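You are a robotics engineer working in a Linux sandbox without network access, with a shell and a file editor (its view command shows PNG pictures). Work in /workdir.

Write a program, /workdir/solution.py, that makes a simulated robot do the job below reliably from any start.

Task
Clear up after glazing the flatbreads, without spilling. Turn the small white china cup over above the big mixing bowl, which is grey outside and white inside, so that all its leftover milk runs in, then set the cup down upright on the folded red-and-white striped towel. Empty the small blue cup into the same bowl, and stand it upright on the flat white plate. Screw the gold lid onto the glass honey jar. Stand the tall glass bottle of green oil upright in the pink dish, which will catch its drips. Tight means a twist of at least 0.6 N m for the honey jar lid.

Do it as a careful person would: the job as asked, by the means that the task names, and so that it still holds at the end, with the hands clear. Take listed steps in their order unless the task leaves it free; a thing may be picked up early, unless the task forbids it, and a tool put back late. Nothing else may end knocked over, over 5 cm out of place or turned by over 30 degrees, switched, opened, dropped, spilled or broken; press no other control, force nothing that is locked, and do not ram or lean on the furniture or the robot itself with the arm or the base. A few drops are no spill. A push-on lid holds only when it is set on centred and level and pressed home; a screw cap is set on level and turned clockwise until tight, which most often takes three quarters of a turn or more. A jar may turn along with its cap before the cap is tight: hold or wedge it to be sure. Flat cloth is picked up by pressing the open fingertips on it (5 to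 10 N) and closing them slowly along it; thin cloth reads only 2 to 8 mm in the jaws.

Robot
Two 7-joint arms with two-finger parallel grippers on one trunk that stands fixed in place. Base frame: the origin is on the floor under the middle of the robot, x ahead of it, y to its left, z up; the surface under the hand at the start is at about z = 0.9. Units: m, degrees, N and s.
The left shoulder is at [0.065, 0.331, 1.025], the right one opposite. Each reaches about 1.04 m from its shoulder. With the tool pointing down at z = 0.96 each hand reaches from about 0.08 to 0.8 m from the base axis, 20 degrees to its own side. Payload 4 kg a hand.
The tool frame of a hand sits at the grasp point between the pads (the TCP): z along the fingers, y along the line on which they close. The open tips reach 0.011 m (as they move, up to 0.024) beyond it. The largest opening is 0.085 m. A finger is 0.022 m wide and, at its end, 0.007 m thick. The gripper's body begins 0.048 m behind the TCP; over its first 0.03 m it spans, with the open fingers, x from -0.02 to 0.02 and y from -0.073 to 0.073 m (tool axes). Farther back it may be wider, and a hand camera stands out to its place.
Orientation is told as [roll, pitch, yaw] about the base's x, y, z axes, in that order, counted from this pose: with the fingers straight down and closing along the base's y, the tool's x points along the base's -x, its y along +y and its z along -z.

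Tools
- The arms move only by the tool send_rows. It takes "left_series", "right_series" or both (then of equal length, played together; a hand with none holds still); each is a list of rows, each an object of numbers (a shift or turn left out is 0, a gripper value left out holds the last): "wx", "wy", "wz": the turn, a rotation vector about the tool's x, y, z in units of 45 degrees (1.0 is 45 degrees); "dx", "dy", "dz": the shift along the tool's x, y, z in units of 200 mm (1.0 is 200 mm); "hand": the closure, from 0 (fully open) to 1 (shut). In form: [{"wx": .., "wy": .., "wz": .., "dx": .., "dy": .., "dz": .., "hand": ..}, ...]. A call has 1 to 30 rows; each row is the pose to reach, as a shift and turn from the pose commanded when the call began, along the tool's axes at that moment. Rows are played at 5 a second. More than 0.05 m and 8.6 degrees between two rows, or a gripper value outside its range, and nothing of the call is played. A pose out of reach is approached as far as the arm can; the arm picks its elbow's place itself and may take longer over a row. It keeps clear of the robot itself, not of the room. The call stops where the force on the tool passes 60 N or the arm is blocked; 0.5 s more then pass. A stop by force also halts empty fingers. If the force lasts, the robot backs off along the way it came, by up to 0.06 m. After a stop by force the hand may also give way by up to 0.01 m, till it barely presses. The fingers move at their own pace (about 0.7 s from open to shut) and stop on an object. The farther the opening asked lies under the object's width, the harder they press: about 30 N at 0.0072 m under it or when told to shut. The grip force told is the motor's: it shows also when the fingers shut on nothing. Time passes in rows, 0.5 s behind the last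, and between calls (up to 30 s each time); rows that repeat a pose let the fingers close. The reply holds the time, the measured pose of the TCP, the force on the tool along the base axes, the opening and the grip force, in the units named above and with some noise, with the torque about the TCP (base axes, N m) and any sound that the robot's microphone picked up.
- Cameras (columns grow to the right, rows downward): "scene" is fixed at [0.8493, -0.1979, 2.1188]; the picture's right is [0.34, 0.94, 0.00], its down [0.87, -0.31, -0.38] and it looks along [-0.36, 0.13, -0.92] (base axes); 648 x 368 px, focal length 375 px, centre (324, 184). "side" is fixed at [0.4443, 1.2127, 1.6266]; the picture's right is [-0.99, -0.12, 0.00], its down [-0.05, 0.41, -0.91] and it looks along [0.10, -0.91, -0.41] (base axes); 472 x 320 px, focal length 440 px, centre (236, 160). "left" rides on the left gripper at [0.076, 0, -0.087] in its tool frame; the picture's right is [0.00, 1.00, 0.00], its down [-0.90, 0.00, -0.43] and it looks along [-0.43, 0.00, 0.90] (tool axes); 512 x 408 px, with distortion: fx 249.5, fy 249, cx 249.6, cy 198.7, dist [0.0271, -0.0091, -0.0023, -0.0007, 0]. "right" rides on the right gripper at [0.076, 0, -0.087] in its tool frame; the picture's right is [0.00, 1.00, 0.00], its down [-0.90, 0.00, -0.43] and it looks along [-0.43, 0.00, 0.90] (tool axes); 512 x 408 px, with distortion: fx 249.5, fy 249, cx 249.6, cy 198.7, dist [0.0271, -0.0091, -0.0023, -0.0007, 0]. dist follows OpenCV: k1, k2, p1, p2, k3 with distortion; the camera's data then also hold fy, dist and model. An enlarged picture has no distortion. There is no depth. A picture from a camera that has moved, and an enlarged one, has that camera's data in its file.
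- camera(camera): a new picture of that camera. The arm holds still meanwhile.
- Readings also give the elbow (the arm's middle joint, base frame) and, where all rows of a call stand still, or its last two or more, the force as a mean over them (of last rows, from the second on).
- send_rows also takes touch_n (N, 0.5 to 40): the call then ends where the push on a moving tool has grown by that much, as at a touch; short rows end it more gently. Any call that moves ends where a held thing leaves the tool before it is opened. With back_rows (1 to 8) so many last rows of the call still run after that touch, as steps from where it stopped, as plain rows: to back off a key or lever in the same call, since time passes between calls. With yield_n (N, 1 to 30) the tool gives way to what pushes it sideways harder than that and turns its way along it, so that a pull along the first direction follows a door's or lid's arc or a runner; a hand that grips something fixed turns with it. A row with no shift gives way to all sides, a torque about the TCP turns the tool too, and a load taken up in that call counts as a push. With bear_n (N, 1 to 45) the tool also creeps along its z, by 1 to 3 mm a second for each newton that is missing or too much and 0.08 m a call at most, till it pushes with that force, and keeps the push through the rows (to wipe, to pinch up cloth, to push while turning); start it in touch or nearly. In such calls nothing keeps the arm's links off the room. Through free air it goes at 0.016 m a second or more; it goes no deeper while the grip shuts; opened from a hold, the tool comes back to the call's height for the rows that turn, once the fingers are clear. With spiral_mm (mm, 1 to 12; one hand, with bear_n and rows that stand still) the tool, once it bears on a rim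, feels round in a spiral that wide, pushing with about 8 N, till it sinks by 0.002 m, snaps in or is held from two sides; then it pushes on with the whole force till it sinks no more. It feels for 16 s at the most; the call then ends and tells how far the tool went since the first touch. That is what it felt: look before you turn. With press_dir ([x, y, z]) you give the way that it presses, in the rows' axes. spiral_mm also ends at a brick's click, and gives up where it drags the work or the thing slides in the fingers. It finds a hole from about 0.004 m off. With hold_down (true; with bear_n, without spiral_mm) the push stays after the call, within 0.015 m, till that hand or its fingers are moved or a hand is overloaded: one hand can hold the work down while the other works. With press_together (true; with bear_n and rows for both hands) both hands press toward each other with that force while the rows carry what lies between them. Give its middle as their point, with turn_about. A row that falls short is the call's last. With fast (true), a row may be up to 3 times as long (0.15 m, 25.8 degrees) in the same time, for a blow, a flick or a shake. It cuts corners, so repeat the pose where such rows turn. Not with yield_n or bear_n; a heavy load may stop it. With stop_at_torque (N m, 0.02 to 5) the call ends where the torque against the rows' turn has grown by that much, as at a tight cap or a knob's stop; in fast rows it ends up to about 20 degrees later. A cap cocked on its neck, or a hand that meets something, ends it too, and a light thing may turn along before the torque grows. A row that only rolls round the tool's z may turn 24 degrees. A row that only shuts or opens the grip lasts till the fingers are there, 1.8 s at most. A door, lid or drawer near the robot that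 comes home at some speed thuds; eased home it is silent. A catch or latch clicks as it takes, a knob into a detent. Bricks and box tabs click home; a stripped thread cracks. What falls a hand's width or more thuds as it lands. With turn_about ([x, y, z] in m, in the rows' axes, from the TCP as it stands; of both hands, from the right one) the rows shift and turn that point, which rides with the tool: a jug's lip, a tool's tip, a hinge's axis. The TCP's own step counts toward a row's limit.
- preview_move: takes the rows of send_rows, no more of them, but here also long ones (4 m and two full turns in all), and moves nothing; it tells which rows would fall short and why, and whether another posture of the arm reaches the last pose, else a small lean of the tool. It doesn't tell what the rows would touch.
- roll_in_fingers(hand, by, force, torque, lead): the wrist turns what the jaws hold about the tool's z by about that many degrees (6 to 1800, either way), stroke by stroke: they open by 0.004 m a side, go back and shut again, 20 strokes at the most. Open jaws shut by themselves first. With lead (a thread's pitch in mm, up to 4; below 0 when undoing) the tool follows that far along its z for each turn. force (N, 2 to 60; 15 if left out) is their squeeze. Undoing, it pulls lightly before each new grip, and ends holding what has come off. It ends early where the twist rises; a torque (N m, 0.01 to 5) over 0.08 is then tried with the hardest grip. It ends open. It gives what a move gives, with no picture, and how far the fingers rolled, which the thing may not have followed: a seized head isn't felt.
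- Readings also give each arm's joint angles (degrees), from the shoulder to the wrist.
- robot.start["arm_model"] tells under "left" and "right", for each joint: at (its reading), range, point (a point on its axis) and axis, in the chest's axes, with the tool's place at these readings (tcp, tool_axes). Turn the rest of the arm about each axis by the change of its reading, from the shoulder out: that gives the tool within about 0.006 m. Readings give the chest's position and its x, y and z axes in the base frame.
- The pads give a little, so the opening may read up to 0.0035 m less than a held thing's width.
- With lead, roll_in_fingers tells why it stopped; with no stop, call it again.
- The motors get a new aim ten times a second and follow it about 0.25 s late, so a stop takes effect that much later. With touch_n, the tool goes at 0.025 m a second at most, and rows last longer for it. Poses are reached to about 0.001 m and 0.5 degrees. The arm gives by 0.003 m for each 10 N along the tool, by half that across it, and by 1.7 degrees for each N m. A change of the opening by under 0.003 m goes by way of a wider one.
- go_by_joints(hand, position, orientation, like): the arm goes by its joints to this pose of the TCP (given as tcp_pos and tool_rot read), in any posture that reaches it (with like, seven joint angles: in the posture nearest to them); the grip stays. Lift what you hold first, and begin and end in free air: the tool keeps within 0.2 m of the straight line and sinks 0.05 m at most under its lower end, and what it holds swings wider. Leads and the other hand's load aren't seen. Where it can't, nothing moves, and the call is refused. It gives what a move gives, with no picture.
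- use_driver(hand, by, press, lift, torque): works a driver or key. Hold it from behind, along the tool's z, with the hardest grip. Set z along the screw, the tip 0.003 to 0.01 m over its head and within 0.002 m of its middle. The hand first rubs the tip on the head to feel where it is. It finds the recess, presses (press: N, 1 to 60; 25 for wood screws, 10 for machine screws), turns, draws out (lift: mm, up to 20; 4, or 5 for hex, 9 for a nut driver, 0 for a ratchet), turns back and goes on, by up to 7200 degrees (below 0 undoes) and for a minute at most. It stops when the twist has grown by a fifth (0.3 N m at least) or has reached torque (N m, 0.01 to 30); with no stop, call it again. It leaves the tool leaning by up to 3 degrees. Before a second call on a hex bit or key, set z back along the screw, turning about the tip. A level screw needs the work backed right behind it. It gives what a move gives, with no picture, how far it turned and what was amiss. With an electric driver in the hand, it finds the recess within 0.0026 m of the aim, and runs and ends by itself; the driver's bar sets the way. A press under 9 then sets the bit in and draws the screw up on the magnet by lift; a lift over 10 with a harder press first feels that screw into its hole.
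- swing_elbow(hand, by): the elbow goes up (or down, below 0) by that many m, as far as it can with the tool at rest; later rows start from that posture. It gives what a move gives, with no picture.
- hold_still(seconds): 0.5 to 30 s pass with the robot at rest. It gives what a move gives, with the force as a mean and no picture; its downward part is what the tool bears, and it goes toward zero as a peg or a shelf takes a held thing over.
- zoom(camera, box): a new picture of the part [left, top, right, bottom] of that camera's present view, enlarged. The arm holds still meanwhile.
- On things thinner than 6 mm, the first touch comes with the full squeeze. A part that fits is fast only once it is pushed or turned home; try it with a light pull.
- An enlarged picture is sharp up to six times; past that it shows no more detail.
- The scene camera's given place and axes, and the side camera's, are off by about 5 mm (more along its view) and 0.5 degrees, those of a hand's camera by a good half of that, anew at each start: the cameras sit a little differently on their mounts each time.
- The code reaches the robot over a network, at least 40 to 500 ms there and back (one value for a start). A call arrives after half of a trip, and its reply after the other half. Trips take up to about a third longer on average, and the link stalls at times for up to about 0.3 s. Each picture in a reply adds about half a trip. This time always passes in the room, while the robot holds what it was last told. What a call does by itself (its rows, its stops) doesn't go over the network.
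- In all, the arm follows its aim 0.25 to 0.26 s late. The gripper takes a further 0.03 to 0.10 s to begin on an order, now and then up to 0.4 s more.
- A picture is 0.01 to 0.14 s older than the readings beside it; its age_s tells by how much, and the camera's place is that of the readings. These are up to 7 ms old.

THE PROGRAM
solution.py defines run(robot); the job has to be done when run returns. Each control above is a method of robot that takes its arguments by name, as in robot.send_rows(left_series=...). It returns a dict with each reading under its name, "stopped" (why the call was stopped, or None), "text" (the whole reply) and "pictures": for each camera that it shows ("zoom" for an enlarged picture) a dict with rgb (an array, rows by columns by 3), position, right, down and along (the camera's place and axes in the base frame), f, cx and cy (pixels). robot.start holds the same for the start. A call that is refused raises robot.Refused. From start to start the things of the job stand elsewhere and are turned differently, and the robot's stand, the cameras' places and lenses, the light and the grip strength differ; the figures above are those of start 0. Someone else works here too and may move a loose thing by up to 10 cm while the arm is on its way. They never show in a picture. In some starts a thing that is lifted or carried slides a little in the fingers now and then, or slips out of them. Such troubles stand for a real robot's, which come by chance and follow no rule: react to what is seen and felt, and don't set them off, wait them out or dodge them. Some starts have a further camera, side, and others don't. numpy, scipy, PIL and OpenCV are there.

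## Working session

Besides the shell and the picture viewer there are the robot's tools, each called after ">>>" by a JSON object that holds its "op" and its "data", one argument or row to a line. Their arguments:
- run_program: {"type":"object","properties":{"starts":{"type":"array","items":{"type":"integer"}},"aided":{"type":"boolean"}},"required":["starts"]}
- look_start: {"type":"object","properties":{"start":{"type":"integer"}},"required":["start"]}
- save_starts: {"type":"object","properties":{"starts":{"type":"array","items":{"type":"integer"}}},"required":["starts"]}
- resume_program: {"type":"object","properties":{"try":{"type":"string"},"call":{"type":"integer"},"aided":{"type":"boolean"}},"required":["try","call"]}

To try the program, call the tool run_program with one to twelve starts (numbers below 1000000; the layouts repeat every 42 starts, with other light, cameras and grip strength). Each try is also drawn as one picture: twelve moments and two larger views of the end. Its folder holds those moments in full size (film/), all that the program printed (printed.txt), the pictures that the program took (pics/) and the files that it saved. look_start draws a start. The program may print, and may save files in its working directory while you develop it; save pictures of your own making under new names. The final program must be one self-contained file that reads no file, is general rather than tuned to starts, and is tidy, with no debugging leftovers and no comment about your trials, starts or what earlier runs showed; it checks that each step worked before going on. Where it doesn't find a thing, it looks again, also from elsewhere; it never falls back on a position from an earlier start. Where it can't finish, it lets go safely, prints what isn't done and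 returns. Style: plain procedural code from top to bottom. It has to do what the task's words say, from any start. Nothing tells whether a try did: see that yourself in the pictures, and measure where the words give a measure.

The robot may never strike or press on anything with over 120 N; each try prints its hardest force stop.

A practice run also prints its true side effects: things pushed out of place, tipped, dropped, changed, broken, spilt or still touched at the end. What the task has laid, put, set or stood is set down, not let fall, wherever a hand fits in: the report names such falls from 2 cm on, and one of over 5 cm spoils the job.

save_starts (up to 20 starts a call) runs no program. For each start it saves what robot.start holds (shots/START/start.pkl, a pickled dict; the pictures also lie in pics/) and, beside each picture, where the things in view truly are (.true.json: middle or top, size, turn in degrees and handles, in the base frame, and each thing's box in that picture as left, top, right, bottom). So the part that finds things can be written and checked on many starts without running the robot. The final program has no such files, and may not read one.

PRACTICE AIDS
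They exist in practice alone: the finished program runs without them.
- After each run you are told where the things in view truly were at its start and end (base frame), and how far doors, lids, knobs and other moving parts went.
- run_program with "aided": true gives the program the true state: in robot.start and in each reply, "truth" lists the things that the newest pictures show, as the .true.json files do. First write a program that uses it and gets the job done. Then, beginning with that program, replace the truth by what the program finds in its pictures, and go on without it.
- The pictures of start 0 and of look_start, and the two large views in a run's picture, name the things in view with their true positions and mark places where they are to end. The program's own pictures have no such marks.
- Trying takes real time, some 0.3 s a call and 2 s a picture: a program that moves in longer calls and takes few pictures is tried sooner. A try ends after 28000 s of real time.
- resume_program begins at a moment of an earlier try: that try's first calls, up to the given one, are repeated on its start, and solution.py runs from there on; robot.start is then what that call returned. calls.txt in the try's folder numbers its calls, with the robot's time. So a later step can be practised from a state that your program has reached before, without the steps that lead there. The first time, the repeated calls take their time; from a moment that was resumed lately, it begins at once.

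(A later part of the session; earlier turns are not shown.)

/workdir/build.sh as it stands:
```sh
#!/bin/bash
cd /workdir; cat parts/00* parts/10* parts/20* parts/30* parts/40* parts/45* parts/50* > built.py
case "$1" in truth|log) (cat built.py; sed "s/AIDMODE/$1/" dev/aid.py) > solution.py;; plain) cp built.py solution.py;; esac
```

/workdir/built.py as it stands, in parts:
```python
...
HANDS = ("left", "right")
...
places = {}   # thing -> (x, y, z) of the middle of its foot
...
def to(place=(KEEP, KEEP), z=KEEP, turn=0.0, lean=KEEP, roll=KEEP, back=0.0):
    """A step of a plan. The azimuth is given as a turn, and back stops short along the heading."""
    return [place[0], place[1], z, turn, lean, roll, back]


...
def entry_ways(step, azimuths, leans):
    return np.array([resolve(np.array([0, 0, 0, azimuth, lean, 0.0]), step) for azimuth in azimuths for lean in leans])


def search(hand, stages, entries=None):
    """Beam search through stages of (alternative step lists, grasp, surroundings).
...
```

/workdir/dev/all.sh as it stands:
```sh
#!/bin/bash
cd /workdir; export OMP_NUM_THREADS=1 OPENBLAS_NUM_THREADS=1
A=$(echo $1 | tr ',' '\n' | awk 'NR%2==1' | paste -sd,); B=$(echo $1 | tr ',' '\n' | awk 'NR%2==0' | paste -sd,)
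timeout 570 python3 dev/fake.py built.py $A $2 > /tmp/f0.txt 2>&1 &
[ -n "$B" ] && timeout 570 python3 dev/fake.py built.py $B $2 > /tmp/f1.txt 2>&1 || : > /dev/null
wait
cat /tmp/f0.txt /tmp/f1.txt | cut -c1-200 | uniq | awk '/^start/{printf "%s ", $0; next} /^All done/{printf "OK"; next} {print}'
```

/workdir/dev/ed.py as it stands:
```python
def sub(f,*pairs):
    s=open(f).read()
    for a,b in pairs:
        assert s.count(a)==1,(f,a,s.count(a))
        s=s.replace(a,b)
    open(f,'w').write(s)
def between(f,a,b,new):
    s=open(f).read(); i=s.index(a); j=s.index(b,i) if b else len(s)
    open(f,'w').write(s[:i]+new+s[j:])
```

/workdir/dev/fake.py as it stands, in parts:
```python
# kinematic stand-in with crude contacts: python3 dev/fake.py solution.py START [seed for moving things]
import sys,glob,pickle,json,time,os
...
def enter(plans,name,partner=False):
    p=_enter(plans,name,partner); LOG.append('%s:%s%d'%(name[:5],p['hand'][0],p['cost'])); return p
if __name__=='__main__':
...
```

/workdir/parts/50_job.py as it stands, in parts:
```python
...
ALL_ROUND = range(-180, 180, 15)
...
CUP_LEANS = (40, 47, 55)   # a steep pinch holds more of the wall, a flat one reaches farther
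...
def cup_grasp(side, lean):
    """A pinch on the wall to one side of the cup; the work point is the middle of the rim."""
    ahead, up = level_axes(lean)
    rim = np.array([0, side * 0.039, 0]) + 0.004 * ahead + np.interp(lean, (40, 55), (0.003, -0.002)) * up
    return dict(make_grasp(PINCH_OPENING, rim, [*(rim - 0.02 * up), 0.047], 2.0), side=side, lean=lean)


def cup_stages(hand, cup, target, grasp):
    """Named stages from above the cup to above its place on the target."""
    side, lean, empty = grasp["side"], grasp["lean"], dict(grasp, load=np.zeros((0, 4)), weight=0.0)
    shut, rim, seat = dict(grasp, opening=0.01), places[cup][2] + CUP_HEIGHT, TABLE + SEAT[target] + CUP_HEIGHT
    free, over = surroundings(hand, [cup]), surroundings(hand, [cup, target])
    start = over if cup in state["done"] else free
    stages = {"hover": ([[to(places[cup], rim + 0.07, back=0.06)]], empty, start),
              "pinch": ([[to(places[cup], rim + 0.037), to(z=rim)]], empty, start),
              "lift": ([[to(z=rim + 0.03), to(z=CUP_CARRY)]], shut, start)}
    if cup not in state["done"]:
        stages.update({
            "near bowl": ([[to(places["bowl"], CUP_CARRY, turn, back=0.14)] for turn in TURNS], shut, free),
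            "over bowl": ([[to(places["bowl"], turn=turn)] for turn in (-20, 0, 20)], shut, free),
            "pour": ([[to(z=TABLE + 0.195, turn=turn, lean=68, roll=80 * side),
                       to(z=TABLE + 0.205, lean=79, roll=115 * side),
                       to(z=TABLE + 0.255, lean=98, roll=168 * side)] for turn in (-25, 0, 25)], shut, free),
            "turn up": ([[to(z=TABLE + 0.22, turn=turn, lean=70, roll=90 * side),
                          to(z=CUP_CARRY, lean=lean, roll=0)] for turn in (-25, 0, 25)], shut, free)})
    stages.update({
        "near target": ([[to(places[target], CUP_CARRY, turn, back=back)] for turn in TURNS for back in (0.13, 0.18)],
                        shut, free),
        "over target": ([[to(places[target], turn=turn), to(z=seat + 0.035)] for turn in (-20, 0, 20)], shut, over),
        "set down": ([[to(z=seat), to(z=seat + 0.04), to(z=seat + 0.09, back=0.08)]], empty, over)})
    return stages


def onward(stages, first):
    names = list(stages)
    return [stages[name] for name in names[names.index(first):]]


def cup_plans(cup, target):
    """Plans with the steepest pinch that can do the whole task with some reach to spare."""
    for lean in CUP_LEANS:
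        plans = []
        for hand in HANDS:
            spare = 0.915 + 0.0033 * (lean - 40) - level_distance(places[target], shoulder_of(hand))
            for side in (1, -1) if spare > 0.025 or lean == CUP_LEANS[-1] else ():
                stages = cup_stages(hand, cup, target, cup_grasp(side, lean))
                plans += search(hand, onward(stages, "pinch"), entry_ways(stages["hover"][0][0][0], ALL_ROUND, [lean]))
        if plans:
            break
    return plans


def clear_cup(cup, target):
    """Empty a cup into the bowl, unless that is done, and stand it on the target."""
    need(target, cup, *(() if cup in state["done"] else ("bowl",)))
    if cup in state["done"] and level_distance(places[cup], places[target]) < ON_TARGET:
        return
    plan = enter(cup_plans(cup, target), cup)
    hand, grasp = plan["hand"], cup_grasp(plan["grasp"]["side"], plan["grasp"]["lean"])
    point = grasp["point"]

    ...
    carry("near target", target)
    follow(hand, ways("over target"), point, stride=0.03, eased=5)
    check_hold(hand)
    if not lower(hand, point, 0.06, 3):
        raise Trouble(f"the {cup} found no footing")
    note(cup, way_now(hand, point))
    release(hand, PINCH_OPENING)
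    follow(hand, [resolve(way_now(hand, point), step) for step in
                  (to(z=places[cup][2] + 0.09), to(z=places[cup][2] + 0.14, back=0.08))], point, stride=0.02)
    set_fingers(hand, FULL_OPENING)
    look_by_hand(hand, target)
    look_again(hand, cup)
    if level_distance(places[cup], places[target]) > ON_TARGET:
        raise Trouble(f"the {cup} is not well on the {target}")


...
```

```bash
cd /workdir; python3 - <<'E'
exec(open('dev/ed.py').read())
F='parts/50_job.py'
between(F,'def cup_plans','def clear_cup','''def cup_plans(cup, target):
    """Plans for both hands and both sides of the cup, with the steepest pinch that reaches with ease."""
    plans = []
    for lean in CUP_LEANS:
        for hand in HANDS:
            for side in (1, -1):
                stages = cup_stages(hand, cup, target, cup_grasp(side, lean))
                entries = entry_ways(stages["hover"][0][0][0], ALL_ROUND, [lean])
                plans += [dict(plan, cost=plan["cost"] + 3 * lean) for plan in search(hand, onward(stages, "pinch"), entries)]
    return plans


''')
sub(F,('''[[to(places[target], turn=turn), to(z=seat + 0.035)] for turn in (-20, 0, 20)]''','''[[to(places[target], seat + 0.06, turn, back=0.025), to(places[target], seat + 0.035)]
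                         for turn in (-20, 0, 20)]'''),
('''        for hand in HANDS:
            for side in (1, -1):
                stages = cup_stages(hand, cup''','''        for hand in HANDS:
            for side in (1, -1):
                stages = cup_stages(hand, cup'''),
('''(to(z=places[cup][2] + 0.09), to(z=places[cup][2] + 0.14, back=0.08))]''','''(to(z=places[cup][2] + 0.086), to(z=places[cup][2] + 0.136, back=0.08))]'''))
sub('dev/fake.py',("LOG.append('%s:%s%d'%(name[:5],p['hand'][0],p['cost']))","LOG.append('%s:%s%d'%(name[:5],p['hand'][0],p['cost']-3*p['grasp'].get('lean',0))+('/%d'%p['entry'][4] if 'cup' in name else ''))"))
E
./build.sh; dev/all.sh 0,1,2,3,4,5,6,7,8,9,10,11,12,13,14,15,16,17,18,19,20,21,22,23,24,25,26,27,28,29,30,31,32,33,34,35,36,37,38,39,40,41
```

```text
start 0 OK   cpu 12 sim 246 (joints 80) calls 96 pics 65 white:r237/40 blue :r231/40 lid:r68 jar:l22 bottl:l28
start 2 OK   cpu 13 sim 239 (joints 76) calls 92 pics 65 white:l227/40 blue :l229/40 lid:r70 jar:l26 bottl:l26
start 4 OK   cpu 12 sim 239 (joints 84) calls 89 pics 65 white:l231/40 blue :l240/40 lid:r62 jar:l30 bottl:l35
start 6 OK   cpu 13 sim 237 (joints 85) calls 90 pics 65 white:r233/40 blue :l223/40 lid:r54 jar:l28 bottl:l43
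start 8 OK   cpu 14 sim 326 (joints 110) calls 127 pics 78 white:r238/40 blue :r236/40 lid:r57 jar:l21 bottl:l23 dish:l27 bottl:l36 dish:l18
start 10 OK   cpu 14 sim 248 (joints 83) calls 96 pics 65 white:r236/40 blue :l231/47 lid:r58 jar:l21 bottl:l59
start 12 OK   cpu 13 sim 269 (joints 98) calls 98 pics 65 white:l236/40 blue :l231/40 lid:r106 jar:l33 bottl:l49
start 14 OK   cpu 13 sim 250 (joints 83) calls 92 pics 65 white:r238/40 blue :r234/40 lid:r56 jar:l23 bottl:l32
start 16 OK   cpu 12 sim 275 (joints 98) calls 110 pics 68 white:r239/40 blue :r229/40 lid:r58 jar:l21 dish:l15 bottl:l65
start 18 OK   cpu 13 sim 246 (joints 79) calls 93 pics 65 white:r237/40 blue :r231/40 lid:r66 jar:l21 bottl:l26
start 20 OK   cpu 12 sim 252 (joints 84) calls 95 pics 65 white:r242/40 blue :r232/40 lid:r62 jar:l21 bottl:l36
start 22 OK   cpu 13 sim 239 (joints 74) calls 95 pics 65 white:r235/40 blue :l227/40 lid:r60 jar:l20 bottl:l43
start 24 OK   cpu 12 sim 247 (joints 82) calls 94 pics 65 white:r235/40 blue :r247/40 lid:r61 jar:l21 bottl:l28
start 26 OK   cpu 14 sim 290 (joints 107) calls 113 pics 73 white:r238/40 blue :l244/40 lid:r60 jar:l21 dish:l18 bottl:l34 dish:l15
start 28 OK   cpu 13 sim 241 (joints 85) calls 88 pics 65 white:l235/40 blue :l229/40 lid:r62 jar:l21 bottl:l27
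start 30 OK   cpu 13 sim 286 (joints 97) calls 114 pics 73 white:r237/40 blue :r257/47 lid:r60 jar:l20 dish:l28 bottl:l33 dish:l16
start 32 OK   cpu 13 sim 243 (joints 83) calls 96 pics 65 white:l227/40 blue :l232/40 lid:r58 jar:l21 bottl:l37
start 34 OK   cpu 13 sim 256 (joints 85) calls 97 pics 65 white:l236/40 blue :l226/40 lid:r89 jar:l35 bottl:l25
start 36 OK   cpu 14 sim 288 (joints 105) calls 114 pics 73 white:r240/40 blue :r229/40 lid:r60 jar:l19 dish:l16 bottl:l45 dish:l16
start 38 OK   cpu 13 sim 245 (joints 79) calls 94 pics 65 white:r237/40 blue :l233/40 lid:r61 jar:l21 bottl:l31
start 40 OK   cpu 14 sim 321 (joints 108) calls 131 pics 78 white:r234/40 blue :r230/40 lid:r58 jar:l21 bottl:l23 dish:l22 bottl:l34 dish:l18
start 1 OK   cpu 13 sim 248 (joints 79) calls 92 pics 65 white:r237/40 blue :r229/40 lid:r83 jar:l24 bottl:l29
start 3 OK   cpu 12 sim 246 (joints 89) calls 92 pics 65 white:r245/40 blue :r243/40 lid:r60 jar:l29 bottl:l33
start 5 OK   cpu 12 sim 244 (joints 81) calls 93 pics 65 white:r237/40 blue :l228/40 lid:r61 jar:l21 bottl:l24
start 7 OK   cpu 13 sim 234 (joints 78) calls 87 pics 65 white:l237/40 blue :l227/40 lid:r58 jar:l24 bottl:l32
start 9 OK   cpu 12 sim 242 (joints 77) calls 97 pics 65 white:r242/40 blue :r228/40 lid:l77 jar:r18 bottl:l35
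start 11 OK   cpu 15 sim 293 (joints 112) calls 111 pics 73 white:r242/40 blue :r232/47 lid:r60 jar:l19 dish:l28 bottl:l38 dish:l19
start 13 OK   cpu 14 sim 283 (joints 108) calls 109 pics 73 white:l230/40 blue :l244/40 lid:r61 jar:l49 dish:l16 bottl:l33 dish:l16
start 15 OK   cpu 13 sim 234 (joints 75) calls 88 pics 65 white:r237/40 blue :l232/40 lid:r60 jar:l21 bottl:l36
start 17 OK   cpu 16 sim 305 (joints 102) calls 118 pics 73 white:r241/40 blue :r226/40 lid:r59 jar:l37 dish:l58 bottl:l38 dish:l23
start 19 OK   cpu 13 sim 286 (joints 99) calls 113 pics 73 white:r237/40 blue :r229/40 lid:r59 jar:l22 dish:l33 bottl:l36 dish:l17
start 21 OK   cpu 13 sim 237 (joints 82) calls 88 pics 65 white:l230/40 blue :l229/40 lid:r63 jar:l25 bottl:l25
start 23 OK   cpu 13 sim 286 (joints 102) calls 115 pics 73 white:r235/40 blue :r227/40 lid:r61 jar:l20 dish:l21 bottl:l36 dish:l15
start 25 OK   cpu 11 sim 242 (joints 73) calls 96 pics 65 white:r240/40 blue :r232/40 lid:r59 jar:l19 bottl:l37
start 27 OK   cpu 15 sim 305 (joints 101) calls 117 pics 73 white:r231/40 blue :r233/40 lid:r59 jar:l40 dish:r50 bottl:r38 dish:r28
start 29 OK   cpu 14 sim 296 (joints 114) calls 113 pics 73 white:r234/40 blue :r228/40 lid:r80 jar:l54 dish:l16 bottl:l39 dish:l16
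start 31 OK   cpu 13 sim 247 (joints 87) calls 95 pics 65 white:l227/40 blue :l223/40 lid:r65 jar:l20 bottl:l37
start 33 OK   cpu 15 sim 293 (joints 107) calls 114 pics 73 white:r240/40 blue :l236/40 lid:r64 jar:l20 dish:l15 bottl:l46 dish:l15
start 35 OK   cpu 12 sim 286 (joints 100) calls 113 pics 73 white:r237/40 blue :r227/40 lid:r57 jar:l21 dish:l19 bottl:l36 dish:l18
start 37 OK   cpu 13 sim 239 (joints 83) calls 92 pics 65 white:r236/40 blue :r227/40 lid:r61 jar:l22 bottl:l29
start 39 OK   cpu 14 sim 291 (joints 109) calls 111 pics 73 white:r239/40 blue :r238/40 lid:r56 jar:l21 dish:l24 bottl:l33 dish:l19
start 41 OK   cpu 13 sim 245 (joints 80) calls 96 pics 65 white:r236/40 blue :l248/40 lid:r64 jar:l23 bottl:l36
```

```bash
cd /workdir; ls; cat build.sh; wc -l parts/*; cat dev/aid.py
```

```text
build.sh
built.py
dev
log.pkl
parts
parts_v1
pics
runs
shots
solution.py
start0
v
#!/bin/bash
cd /workdir; cat parts/00* parts/10* parts/20* parts/30* parts/40* parts/45* parts/50* > built.py
case "$1" in truth|log) (cat built.py; sed "s/AIDMODE/$1/" dev/aid.py) > solution.py;; plain) cp built.py solution.py;; esac
   48 parts/00_head.py
   85 parts/10_kin.py
  192 parts/20_plan.py
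  199 parts/30_move.py
  194 parts/40_vision.py
  207 parts/45_find.py
  693 parts/50_job.py
 1618 total


# ================================================================ DEV AID (aided runs only)
import json, time, traceback
_NAMES = {'stoneware mixing bowl': 'bowl', 'folded tea towel': 'towel', 'side plate': 'plate', 'deep dish': 'dish',
          'honey jar': 'jar', 'honey jar lid': 'lid', 'olive oil bottle': 'bottle'}
_TRUE, _N, _LOG, _MODE = {}, [0, None], open('log.txt', 'w'), 'AIDMODE'
_call0, _spot0, _fine0, _run0, _enter0 = call, spot, fine_spot, run, enter


def _log(*a):
    print(*a, file=_LOG, flush=True)


def _take(o):
    cups = [t for t in o.get('truth', ()) if t['name'] == 'ramekin']
    new = {_NAMES[t['name']]: t for t in o.get('truth', ()) if t['name'] in _NAMES}
    if len(cups) == 2:
        new['white cup'], new['blue cup'] = cups
    elif cups and 'white cup' in _TRUE:
        new[min(CUPS, key=lambda c: level_distance(_TRUE[c]['centre'], cups[0]['centre']))] = cups[0]
    held = [h for h, _ in state['held'].values()]
    for k, t in new.items():
        if k in _TRUE and k not in held and level_distance(t['centre'], _TRUE[k]['centre']) > 0.006:
            _log('   MOVED', k, _TRUE[k]['centre'], '->', t['centre'], 'tilt', t['tilt'])
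    _TRUE.update(new)


def call(control, **a):
    _N[0] += 1
    try:
        r = _call0(control, **a)
    except Refusal as e:
        _N[0] -= 1
        _log('REFUSED', control, a, e)
        raise
    if 'truth' in r and r.get('pictures'):
        _take(r)
    for p in r.get('pictures', {}).values():
        p['n'] = _N[0]
        p['cam'] = a.get('camera', '?') + ('Z' if control == 'zoom' else '')
        p['truth'] = {k: [*t['centre'][:2], t['foot_top_z'][0], t['tilt']] for k, t in _TRUE.items()}
    if 'time' in r and control != 'camera':
        h = a.get('hand') or next((k[:-7] for k in a if k.endswith('_series')), None) or _N[1] or 'left'
        _N[1] = h
        fn = [f.name for f in traceback.extract_stack()[:-1] if f.name not in ('follow', 'shift', '<module>')][-2:]
        _log(_N[0], 't%.1f' % r['time'], '/'.join(fn), h[0], len(a.get(h + '_series', ())), 'p', r[h + '_tcp_pos'], 'r', r[h + '_tool_rot'], 'F', r[h + '_contact_force'], 'T', r[h + '_ft_torque'],
             'w', r[h + '_gripper_width'], 'q', [round(x) for x in r[h + '_joint angles']],
             {k: v for k, v in r.items() if (k not in state['robot'].start or k == 'stopped' and v) and 'joints allow' not in k and 'mean' not in k and k != 'truth'} or '')
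    return r


def _judge(kind, name, picture, near, reach, place, score):
    t = picture.get('truth', {}).get(name)
    if t is None:
        _log('   look', kind, name, picture.get('cam'), picture.get('n'), 'score %.2f' % score, place.round(4))
        return place, score
    if name in CUPS and _MODE != 'truth':
        t = min((picture['truth'][c] for c in CUPS), key=lambda q: level_distance(q, place))
    true = np.array([t[0], t[1], near[2]])
    _log('   look', kind, name, picture['cam'], picture['n'], 'err', ((place - true)[:2] * 1000).round(1), 'score %.2f' % score, 'off %.0f' % (level_distance(near, true) * 1000))
    with open('looks.jsonl', 'a') as f:
        print(json.dumps(dict(kind=kind, name=name, n=picture['n'], cam=picture['cam'], near=near.tolist(), reach=reach, truth=picture['truth'], place=place.tolist(), score=score)), file=f)
    if _MODE == 'truth' and kind == 'spot':
        good = score > GOOD_SCORE and level_distance(place, true) < (0.006 if 'scene' not in picture['cam'] else 0.0)
        if not good:
            return (true, 0.9) if level_distance(near, true) < reach else (place, 0.0)
    return place, score


def spot(name, picture, near, reach, taken=()):
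    return _judge('spot', name, picture, near, reach, *_spot0(name, picture, near, reach, taken))


def fine_spot(name, picture, near):
    return _judge('fine', name, picture, near, 0.012, *_fine0(name, picture, near))


def enter(plans, name, partner=False):
    p = _enter0(plans, name, partner)
    _log('== ENTER', name, p['hand'], 'cost %.0f' % p['cost'], p['entry'].round(3), p['grasp']['point'].round(3))
    return p


def run(robot):
    state['held'] = {}
    _take(robot.start)
    _print = print
    globals()['print'] = lambda *a, **k: (_print(*a, **k), 'file' in k or _print('!!!!', *a, file=_LOG, flush=True))
    _run0(robot)
    call('camera', camera='scene')
    print('blueness', {k: round(v, 3) for k, v in state['blueness'].items()}, 'cpu %.0f' % time.process_time())
```

```bash
cd /workdir; cat parts/00_head.py parts/10_kin.py parts/20_plan.py
```

```text
"""Clear up after glazing: empty two cups, close the honey jar, stand the oil bottle in its dish.

A "way" is (x, y, z, azimuth, lean, roll): the place of a work point that rides with the tool,
the direction in which the fingers lean away from straight down, how far they lean, and the
roll about them. With no roll the hand's camera is on the upper side.
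"""
import cv2
import numpy as np
from scipy.optimize import least_squares
from scipy.spatial.transform import Rotation

HANDS = ("left", "right")
TABLE = 0.9
UP = np.array([0.0, 0.0, 1.0])
KEEP = np.nan
TOOL_DOWN = np.diag([-1.0, 1.0, -1.0])
FULL_OPENING = 0.085
TABLE_MIDDLE = np.array([0.65, -0.1, TABLE])
MAP_CELL, MAP_CELLS = 0.005, 200

# Outline of each thing as stacked upright cylinders: (radius, height).
SHAPES = {
    "white cup": [(0.045, 0.046)],
    "blue cup": [(0.045, 0.046)],
    "bowl": [(0.13, 0.125)],
    "towel": [(0.105, 0.017)],
    "plate": [(0.1, 0.02)],
    "dish": [(0.074, 0.041)],
    "jar": [(0.035, 0.1)],
    "lid": [(0.03, 0.014)],
    "bottle": [(0.056, 0.23), (0.042, 0.3), (0.028, 0.4)],
}
# Things that may stand one on the other.
PAIRS = [("white cup", "towel"), ("blue cup", "plate"), ("lid", "jar"), ("bottle", "dish")]
SEAT = {"towel": 0.017, "plate": 0.006, "dish": 0.005}   # height at which things stand on these

state = {}    # the robot, its newest readings, its arm models and where each hand was sent
places = {}   # thing -> (x, y, z) of the middle of its foot


class Trouble(Exception):
    """A step did not come off."""


class Refusal(Trouble):
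    """The robot would not make a move, and nothing moved."""


# ---------------------------------------------------------------- kinematics

def attitude(angles):
    """Tool axes for (azimuth, lean, roll); takes one triple or many."""
    angles = np.asarray(angles, float) * [1, -1, 1] + [0, 180, 180]
    return Rotation.from_euler("ZYZ", angles, degrees=True).as_matrix()


def tool_pose(way, point):
    """TCP and tool axes that put the work point, given in tool axes, on the way."""
    axes = attitude(way[..., 3:])
    return way[..., :3] - axes @ point, axes


def heading(azimuth):
    angle = np.radians(azimuth)
    return np.stack([np.cos(angle), np.sin(angle), np.zeros_like(angle)], axis=-1)


def azimuth_of(vector):
    return np.degrees(np.arctan2(vector[1], vector[0]))


def level_distance(a, b):
    return float(np.linalg.norm(np.subtract(a[:2], b[:2])))


def shoulder_of(hand):
    return state["arms"][hand]["points"][1]


def read_arm_models(start):
    chest, origin = np.array(start["chest axes"]).T, np.array(start["chest position"])
    state["arms"] = {}
    for hand, model in start["arm_model"].items():
        axes = np.array(model["axis"]) @ chest.T
        axes /= np.linalg.norm(axes, axis=1, keepdims=True)
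        state["arms"][hand] = {
            "at": np.radians(model["at"]),
            "range": np.radians(model["range"]),
            "points": np.array(model["point"]) @ chest.T + origin,
            "axes": axes,
            "skews": [np.cross(np.eye(3), axis) for axis in axes],
            "tcp": chest @ model["tcp"] + origin,
            "tool": Rotation.from_matrix(chest @ np.array(model["tool_axes"]).T).as_matrix(),
        }


def forward(hand, joints):
    """TCP, tool axes, joint points and joint axes for a batch of postures."""
    arm = state["arms"][hand]
    count = len(joints)
    turn, shift = np.broadcast_to(np.eye(3), (count, 3, 3)), np.zeros((count, 3))
    points, axes = np.empty((count, 7, 3)), np.empty((count, 7, 3))
    for j, skew in enumerate(arm["skews"]):
        points[:, j] = turn @ arm["points"][j] + shift
        axes[:, j] = turn @ arm["axes"][j]
        angle = (joints[:, j] - arm["at"][j])[:, None, None]
        turn = turn @ (np.eye(3) + np.sin(angle) * skew + (1 - np.cos(angle)) * (skew @ skew))
        shift = points[:, j] - turn @ arm["points"][j]
    return turn @ arm["tcp"] + shift, turn @ arm["tool"], points, axes


def inverse(hand, joints, tcp, tool, rounds):
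    """Least joint motion toward the poses, as the arm itself moves; also gives the last miss."""
    for _ in range(rounds):
        at, axes_now, points, axes = forward(hand, joints)
        twist = 0.5 * np.cross(axes_now, tool, axis=-2).sum(-1)
        miss = np.concatenate([tcp - at, 0.3 * twist], axis=1)
        columns = np.concatenate([np.cross(axes, at[:, None] - points), 0.3 * axes], axis=2)
        normal = columns.transpose(0, 2, 1) @ columns + 1e-4 * np.eye(6)
        step = (columns @ np.linalg.solve(normal, miss[..., None]))[..., 0]
        joints = joints + step / np.maximum(1, np.abs(step).max(1, keepdims=True) / 0.5)
    return joints, np.linalg.norm(miss, axis=1)


def postures(hand, tcp, tool, tries):
    """Several postures for each pose, and the index of the pose that each belongs to."""
    index = np.repeat(np.arange(len(tcp)), tries)
    low, high = [-70, -10, -80, 50, -110, -90, -150], [70, 60, 80, 130, 110, 100, 150]
    joints = np.radians(state["random"].uniform(low, high, (len(index), 7)))
    joints, miss = inverse(hand, joints, tcp[index], tool[index], 18)
    return (joints[miss < 1e-3] + np.pi) % (2 * np.pi) - np.pi, index[miss < 1e-3]


# ---------------------------------------------------------------- planning

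# Balls that cover the hand (tool axes: x, y, z, radius) and the arm (share of the link, radius).
HAND_BALLS = np.array([
    [0, 0, -0.075, 0.032], [0, 0, -0.115, 0.042], [-0.037, 0, -0.1, 0.02], [0.08, 0, -0.095, 0.02],
    [0.055, 0.025, -0.155, 0.025], [0.055, -0.025, -0.155, 0.025], [0, 0, -0.16, 0.043],
    [0, 0, -0.21, 0.043], [0, 0, -0.26, 0.052], [0, 0, -0.31, 0.064]])
FOREARM = np.array([[0.0, 0.072], [0.2, 0.06], [0.4, 0.05], [0.6, 0.05], [0.8, 0.055]])
UPPER_ARM = np.array([[0.2, 0.06], [0.4, 0.055], [0.6, 0.055], [0.8, 0.062]])
TRUNK = (-0.01, 0.0, 0.045, 2.0)
CLUTTER_TOP = TABLE + 0.06
PARKED = np.radians([-65, -15, 0, 72, 0, 105, 0])   # folded, high and turned outward, out of the scene camera's way
JOINT_STRENGTH = np.array([34.8, 34.8, 34.8, 34.8, 7.5, 7.5, 7.5])


def make_grasp(opening=FULL_OPENING, point=(0, 0, 0), load=(), weight=0.0):
    """What the planner knows of a hand: opening, work point, balls and weight of its load."""
    return {"opening": opening, "point": np.array(point, float), "load": np.reshape(load, (-1, 4)), "weight": weight}


def balls(frames, grasp):
    """Centres and radii of balls over the load, fingers, hand and arm, in this order."""
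    tcp, tool, points, _ = frames
    half = grasp["opening"] / 2
    fingers = [[0, side * y, z, radius] for side in (1, -1) for y, z, radius in
               ((half + 0.004, 0.005, 0.014), (half + 0.012, -0.027, 0.017), (0.03 + half / 2, -0.06, 0.02))]
    rigid = np.vstack([grasp["load"], fingers, HAND_BALLS])
    shoulder, elbow, wrist = points[:, None, 1], points[:, None, 3], points[:, None, 5]
    centres = np.concatenate([tcp[:, None] + rigid[:, :3] @ tool.transpose(0, 2, 1),
                              elbow + FOREARM[:, :1] * (wrist - elbow),
                              shoulder + UPPER_ARM[:, :1] * (elbow - shoulder)], axis=1)
    return centres, np.concatenate([rigid[:, 3], FOREARM[:, 1], UPPER_ARM[:, 1]])


def surroundings(hand, ignore=(), partner=False):
    """Upright cylinders (x, y, radius, top) and the other arm's balls that a hand must miss."""
    cylinders = [TRUNK] + [(*place[:2], radius, place[2] + height) for name, place in places.items()
                           if name not in ignore for radius, height in SHAPES[name]]
    other = other_hand(hand)
    cylinders.append((*state["arms"][other]["points"][0][:2], 0.06, 1.08))
    centres, radii = balls(forward(other, joints_now(other)[None]), make_grasp())
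    return np.array(cylinders), np.column_stack([centres[0], radii + (-0.03 if partner else 0.02)])


def clutter_distance(x, y):
    """Level distance to the nearest thing on the table that is not part of the job."""
    index = [np.clip(np.round((value - middle) / MAP_CELL).astype(int) + MAP_CELLS, 0, 2 * MAP_CELLS)
             for value, middle in zip((x, y), TABLE_MIDDLE)]
    return state["clutter"][tuple(index)]


def joint_loads(frames, weight):
    """Torque of the arm's own weight and of its load on each joint."""
    tcp, _, points, axes = frames
    moments = np.zeros_like(points)
    for centre, force, joints in ((points[:, 3], 19.4, 3), (points[:, 5], 19.3, 5), (tcp, 10.0 + weight, 6)):
        moments[:, :joints] += force * (centre[:, None] - points[:, :joints])
    return moments[..., 0] * axes[..., 1] - moments[..., 1] * axes[..., 0]


def risk(hand, joints, grasp, around, leeway=0):
    """Cost of each posture: grows near things and joint limits, infinite where it is not safe.

    With a leeway of 1 the margins are narrower, for a move that is already under way.
    """
    arm = state["arms"][hand]
    frames = forward(hand, joints)
    centres, radii = balls(frames, grasp)
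    x, y, z = centres.astype(np.float32).transpose(2, 0, 1)
    cylinders, others = around
    gap = np.hypot(clutter_distance(x, y), np.maximum(z - CLUTTER_TOP, 0))
    for cx, cy, radius, top in cylinders.tolist():
        aside, above = np.maximum(np.sqrt((x - cx) ** 2 + (y - cy) ** 2) - radius, 0), np.maximum(z - top, 0)
        gap = np.minimum(gap, np.sqrt(aside ** 2 + above ** 2))
    for cx, cy, cz, radius in others[others[:, 3] > 0.018].tolist():
        gap = np.minimum(gap, np.sqrt((x - cx) ** 2 + (y - cy) ** 2 + (z - cz) ** 2) - radius)
    gap = (gap - radii).min(1)
    tips, whole_hand = len(grasp["load"]) + 6, len(radii) - len(FOREARM) - len(UPPER_ARM)
    over_table = (z - radii)[:, tips:].min(1) - TABLE
    shoulder, elbow = frames[2][:, 1], frames[2][:, 3]
    for share in (-0.3, 0.0, 0.3, 0.6):
        own = shoulder + share * ((elbow - shoulder) if share > 0 else 0.42 * UP)
        apart = np.linalg.norm(centres[:, :whole_hand] - own[:, None], axis=2) - radii[:whole_hand]
        gap = np.minimum(gap, apart.min(1) - 0.06)
    slack = np.degrees(np.minimum(joints - arm["range"][:, 0], arm["range"][:, 1] - joints)).min(1)
    strain = np.abs(joint_loads(frames, grasp["weight"])) / JOINT_STRENGTH
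    cost = (12 * np.maximum(1 - gap / 0.05, 0) ** 2 + 3 * np.maximum(1 - over_table / 0.03, 0) ** 2
            + 6 * np.maximum(1 - slack / 15, 0) ** 2 + 150 * (np.maximum(strain - 0.82, 0) ** 2).sum(1)
            + 20 * np.maximum(-0.03 - elbow[:, 0], 0) + 20 * np.maximum(TABLE + 0.2 - elbow[:, 2], 0))
    safe = (gap > 0.005 - 0.006 * leeway) & (over_table > 0.002 - 0.004 * leeway) & (slack > 3 - 2 * leeway)
    return np.where(safe & (strain.max(1) < 1 + 0.028 * leeway), cost, np.inf)


def trace(hand, joints, start, goal, grasp, around, leeway):
    """Follow a straight leg from each posture; gives the end postures and the legs' costs."""
    change = goal - start
    steps = np.maximum(np.linalg.norm(change[:, :3], axis=1) / 0.04, np.linalg.norm(change[:, 3:], axis=1) / 10)
    steps = np.maximum(np.ceil(steps), 1).astype(int)
    joints, cost = joints.copy(), steps.astype(float)
    for k in range(1, steps.max() + 1):
        live = np.flatnonzero((steps >= k) & np.isfinite(cost))
        if not len(live):
            break
        way = start[live] + change[live] * (k / steps[live])[:, None]
        moved, miss = inverse(hand, joints[live], *tool_pose(way, grasp["point"]), 3)
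        stride = np.degrees(np.abs(moved - joints[live]).max(1))
        cost[live] += np.where(miss < 0.002, (stride / 14) ** 4, np.inf) + risk(hand, moved, grasp, around, leeway)
        joints[live] = moved
    return joints, cost


def to(place=(KEEP, KEEP), z=KEEP, turn=0.0, lean=KEEP, roll=KEEP, back=0.0):
    """A step of a plan. The azimuth is given as a turn, and back stops short along the heading."""
    return [place[0], place[1], z, turn, lean, roll, back]


def resolve(way, step):
    """The way that a step leads to."""
    step = np.asarray(step, float)
    goal = np.where(np.isnan(step[..., :6]), way, step[..., :6])
    goal[..., 3] = way[..., 3] + step[..., 3]
    goal[..., :3] -= step[..., 6:] * heading(goal[..., 3])
    return goal


def entry_ways(step, azimuths, leans):
    return np.array([resolve(np.array([0, 0, 0, azimuth, lean, 0.0]), step) for azimuth in azimuths for lean in leans])


def search(hand, stages, entries=None):
    """Beam search through stages of (alternative step lists, grasp, surroundings).

    It begins at the hand's present way, or at any posture for any of the entry ways. Gives
    plans, cheapest first: cost, first posture, first way, and the ways of each stage.
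    """
    _, grasp, around = stages[0]
    if entries is None:
        joints, ways, cost = joints_now(hand)[None], way_now(hand, grasp["point"])[None], np.zeros(1)
    else:
        joints, index = postures(hand, *tool_pose(entries, grasp["point"]), max(20, 1000 // len(entries)))
        ways = entries[index]
        if not len(joints):
            return []
        travel = np.degrees(np.abs(joints - joints_now(hand)))
        cost = travel.max(1) / 15 + travel[:, :3].sum(1) / 40 + 3 * risk(hand, joints, grasp, around)
    first, history = joints, ways[:, None]
    for options, grasp, around in stages:
        options = np.array(options, float)
        order = np.argsort(cost)
        order = order[np.isfinite(cost[order])]
        if not len(order):
            return []
        kinds = np.column_stack([history[order, -1, 3] // 20, np.round(joints[order][:, [2, 4]] / 0.7)])
        order = order[np.sort(np.unique(kinds, axis=0, return_index=True)[1])][:max(12, 500 // len(options))]
        parent, steps = np.repeat(order, len(options)), np.tile(options, (len(order), 1, 1))
        first, history, joints, cost = first[parent], history[parent], joints[parent], cost[parent]
        for k in range(steps.shape[1]):
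            goal = resolve(history[:, -1], steps[:, k])
            joints, extra = trace(hand, joints, history[:, -1], goal, grasp, around, entries is None)
            history, cost = np.concatenate([history, goal[:, None]], axis=1), cost + extra
            alive = np.isfinite(cost)
            if not alive.any():
                return []
            first, history, joints, cost, steps = (a[alive] for a in (first, history, joints, cost, steps))
    cuts = np.cumsum([len(options[0]) for options, _, _ in stages])[:-1]
    return [{"hand": hand, "cost": cost[i], "posture": first[i], "entry": history[i, 0],
             "legs": np.split(history[i, 1:], cuts), "grasp": stages[0][1]} for i in np.argsort(cost)[:8]]


def joint_route(hand, goal, direct, partner):
    """Postures that lead the empty arm clear of everything to the goal, or None."""
    start, around = joints_now(hand), surroundings(hand, partner=partner)
    grasp = make_grasp(float(reading(hand, "gripper_width")))
    share = state["random"].uniform(0.1, 0.9, (160, 1))
    vias = start + share * (goal - start) + state["random"].normal(0, [0.5, 0.3, 0.4, 0.4, 0.4, 0.4, 0.3], (160, 7))
    vias[80:] = PARKED + state["random"].normal(0, [0.8, 0.2, 0.3, 0.2, 0.5, 0.3, 0.5], (80, 7))
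    vias[0] = (start + goal) / 2
    cost = np.where(np.arange(len(vias)) > 0, 8.0, 0.0 if direct else np.inf)
    leaving = forward(hand, start[None])[0]
    for a, b in ((start, vias), (vias, goal)):
        span = np.degrees(np.abs(b - a).max(1))
        path = (a + np.linspace(0, 1, 20)[:, None, None] * (b - a)).reshape(-1, 7)
        tcp = forward(hand, path)[0]
        danger = risk(hand, path, grasp, around) + np.where(tcp[:, 2] < TABLE + 0.04, np.inf, 0)
        danger = np.where(np.linalg.norm(tcp - leaving, axis=1) < 0.02, np.minimum(danger, 30), danger)
        cost += (span / 10 + 0.1) * (1 + danger.reshape(20, -1).mean(0))
    best = np.argmin(cost)
    if not np.isfinite(cost[best]):
        return None
    return [goal] if best == 0 else [vias[best], goal]
```

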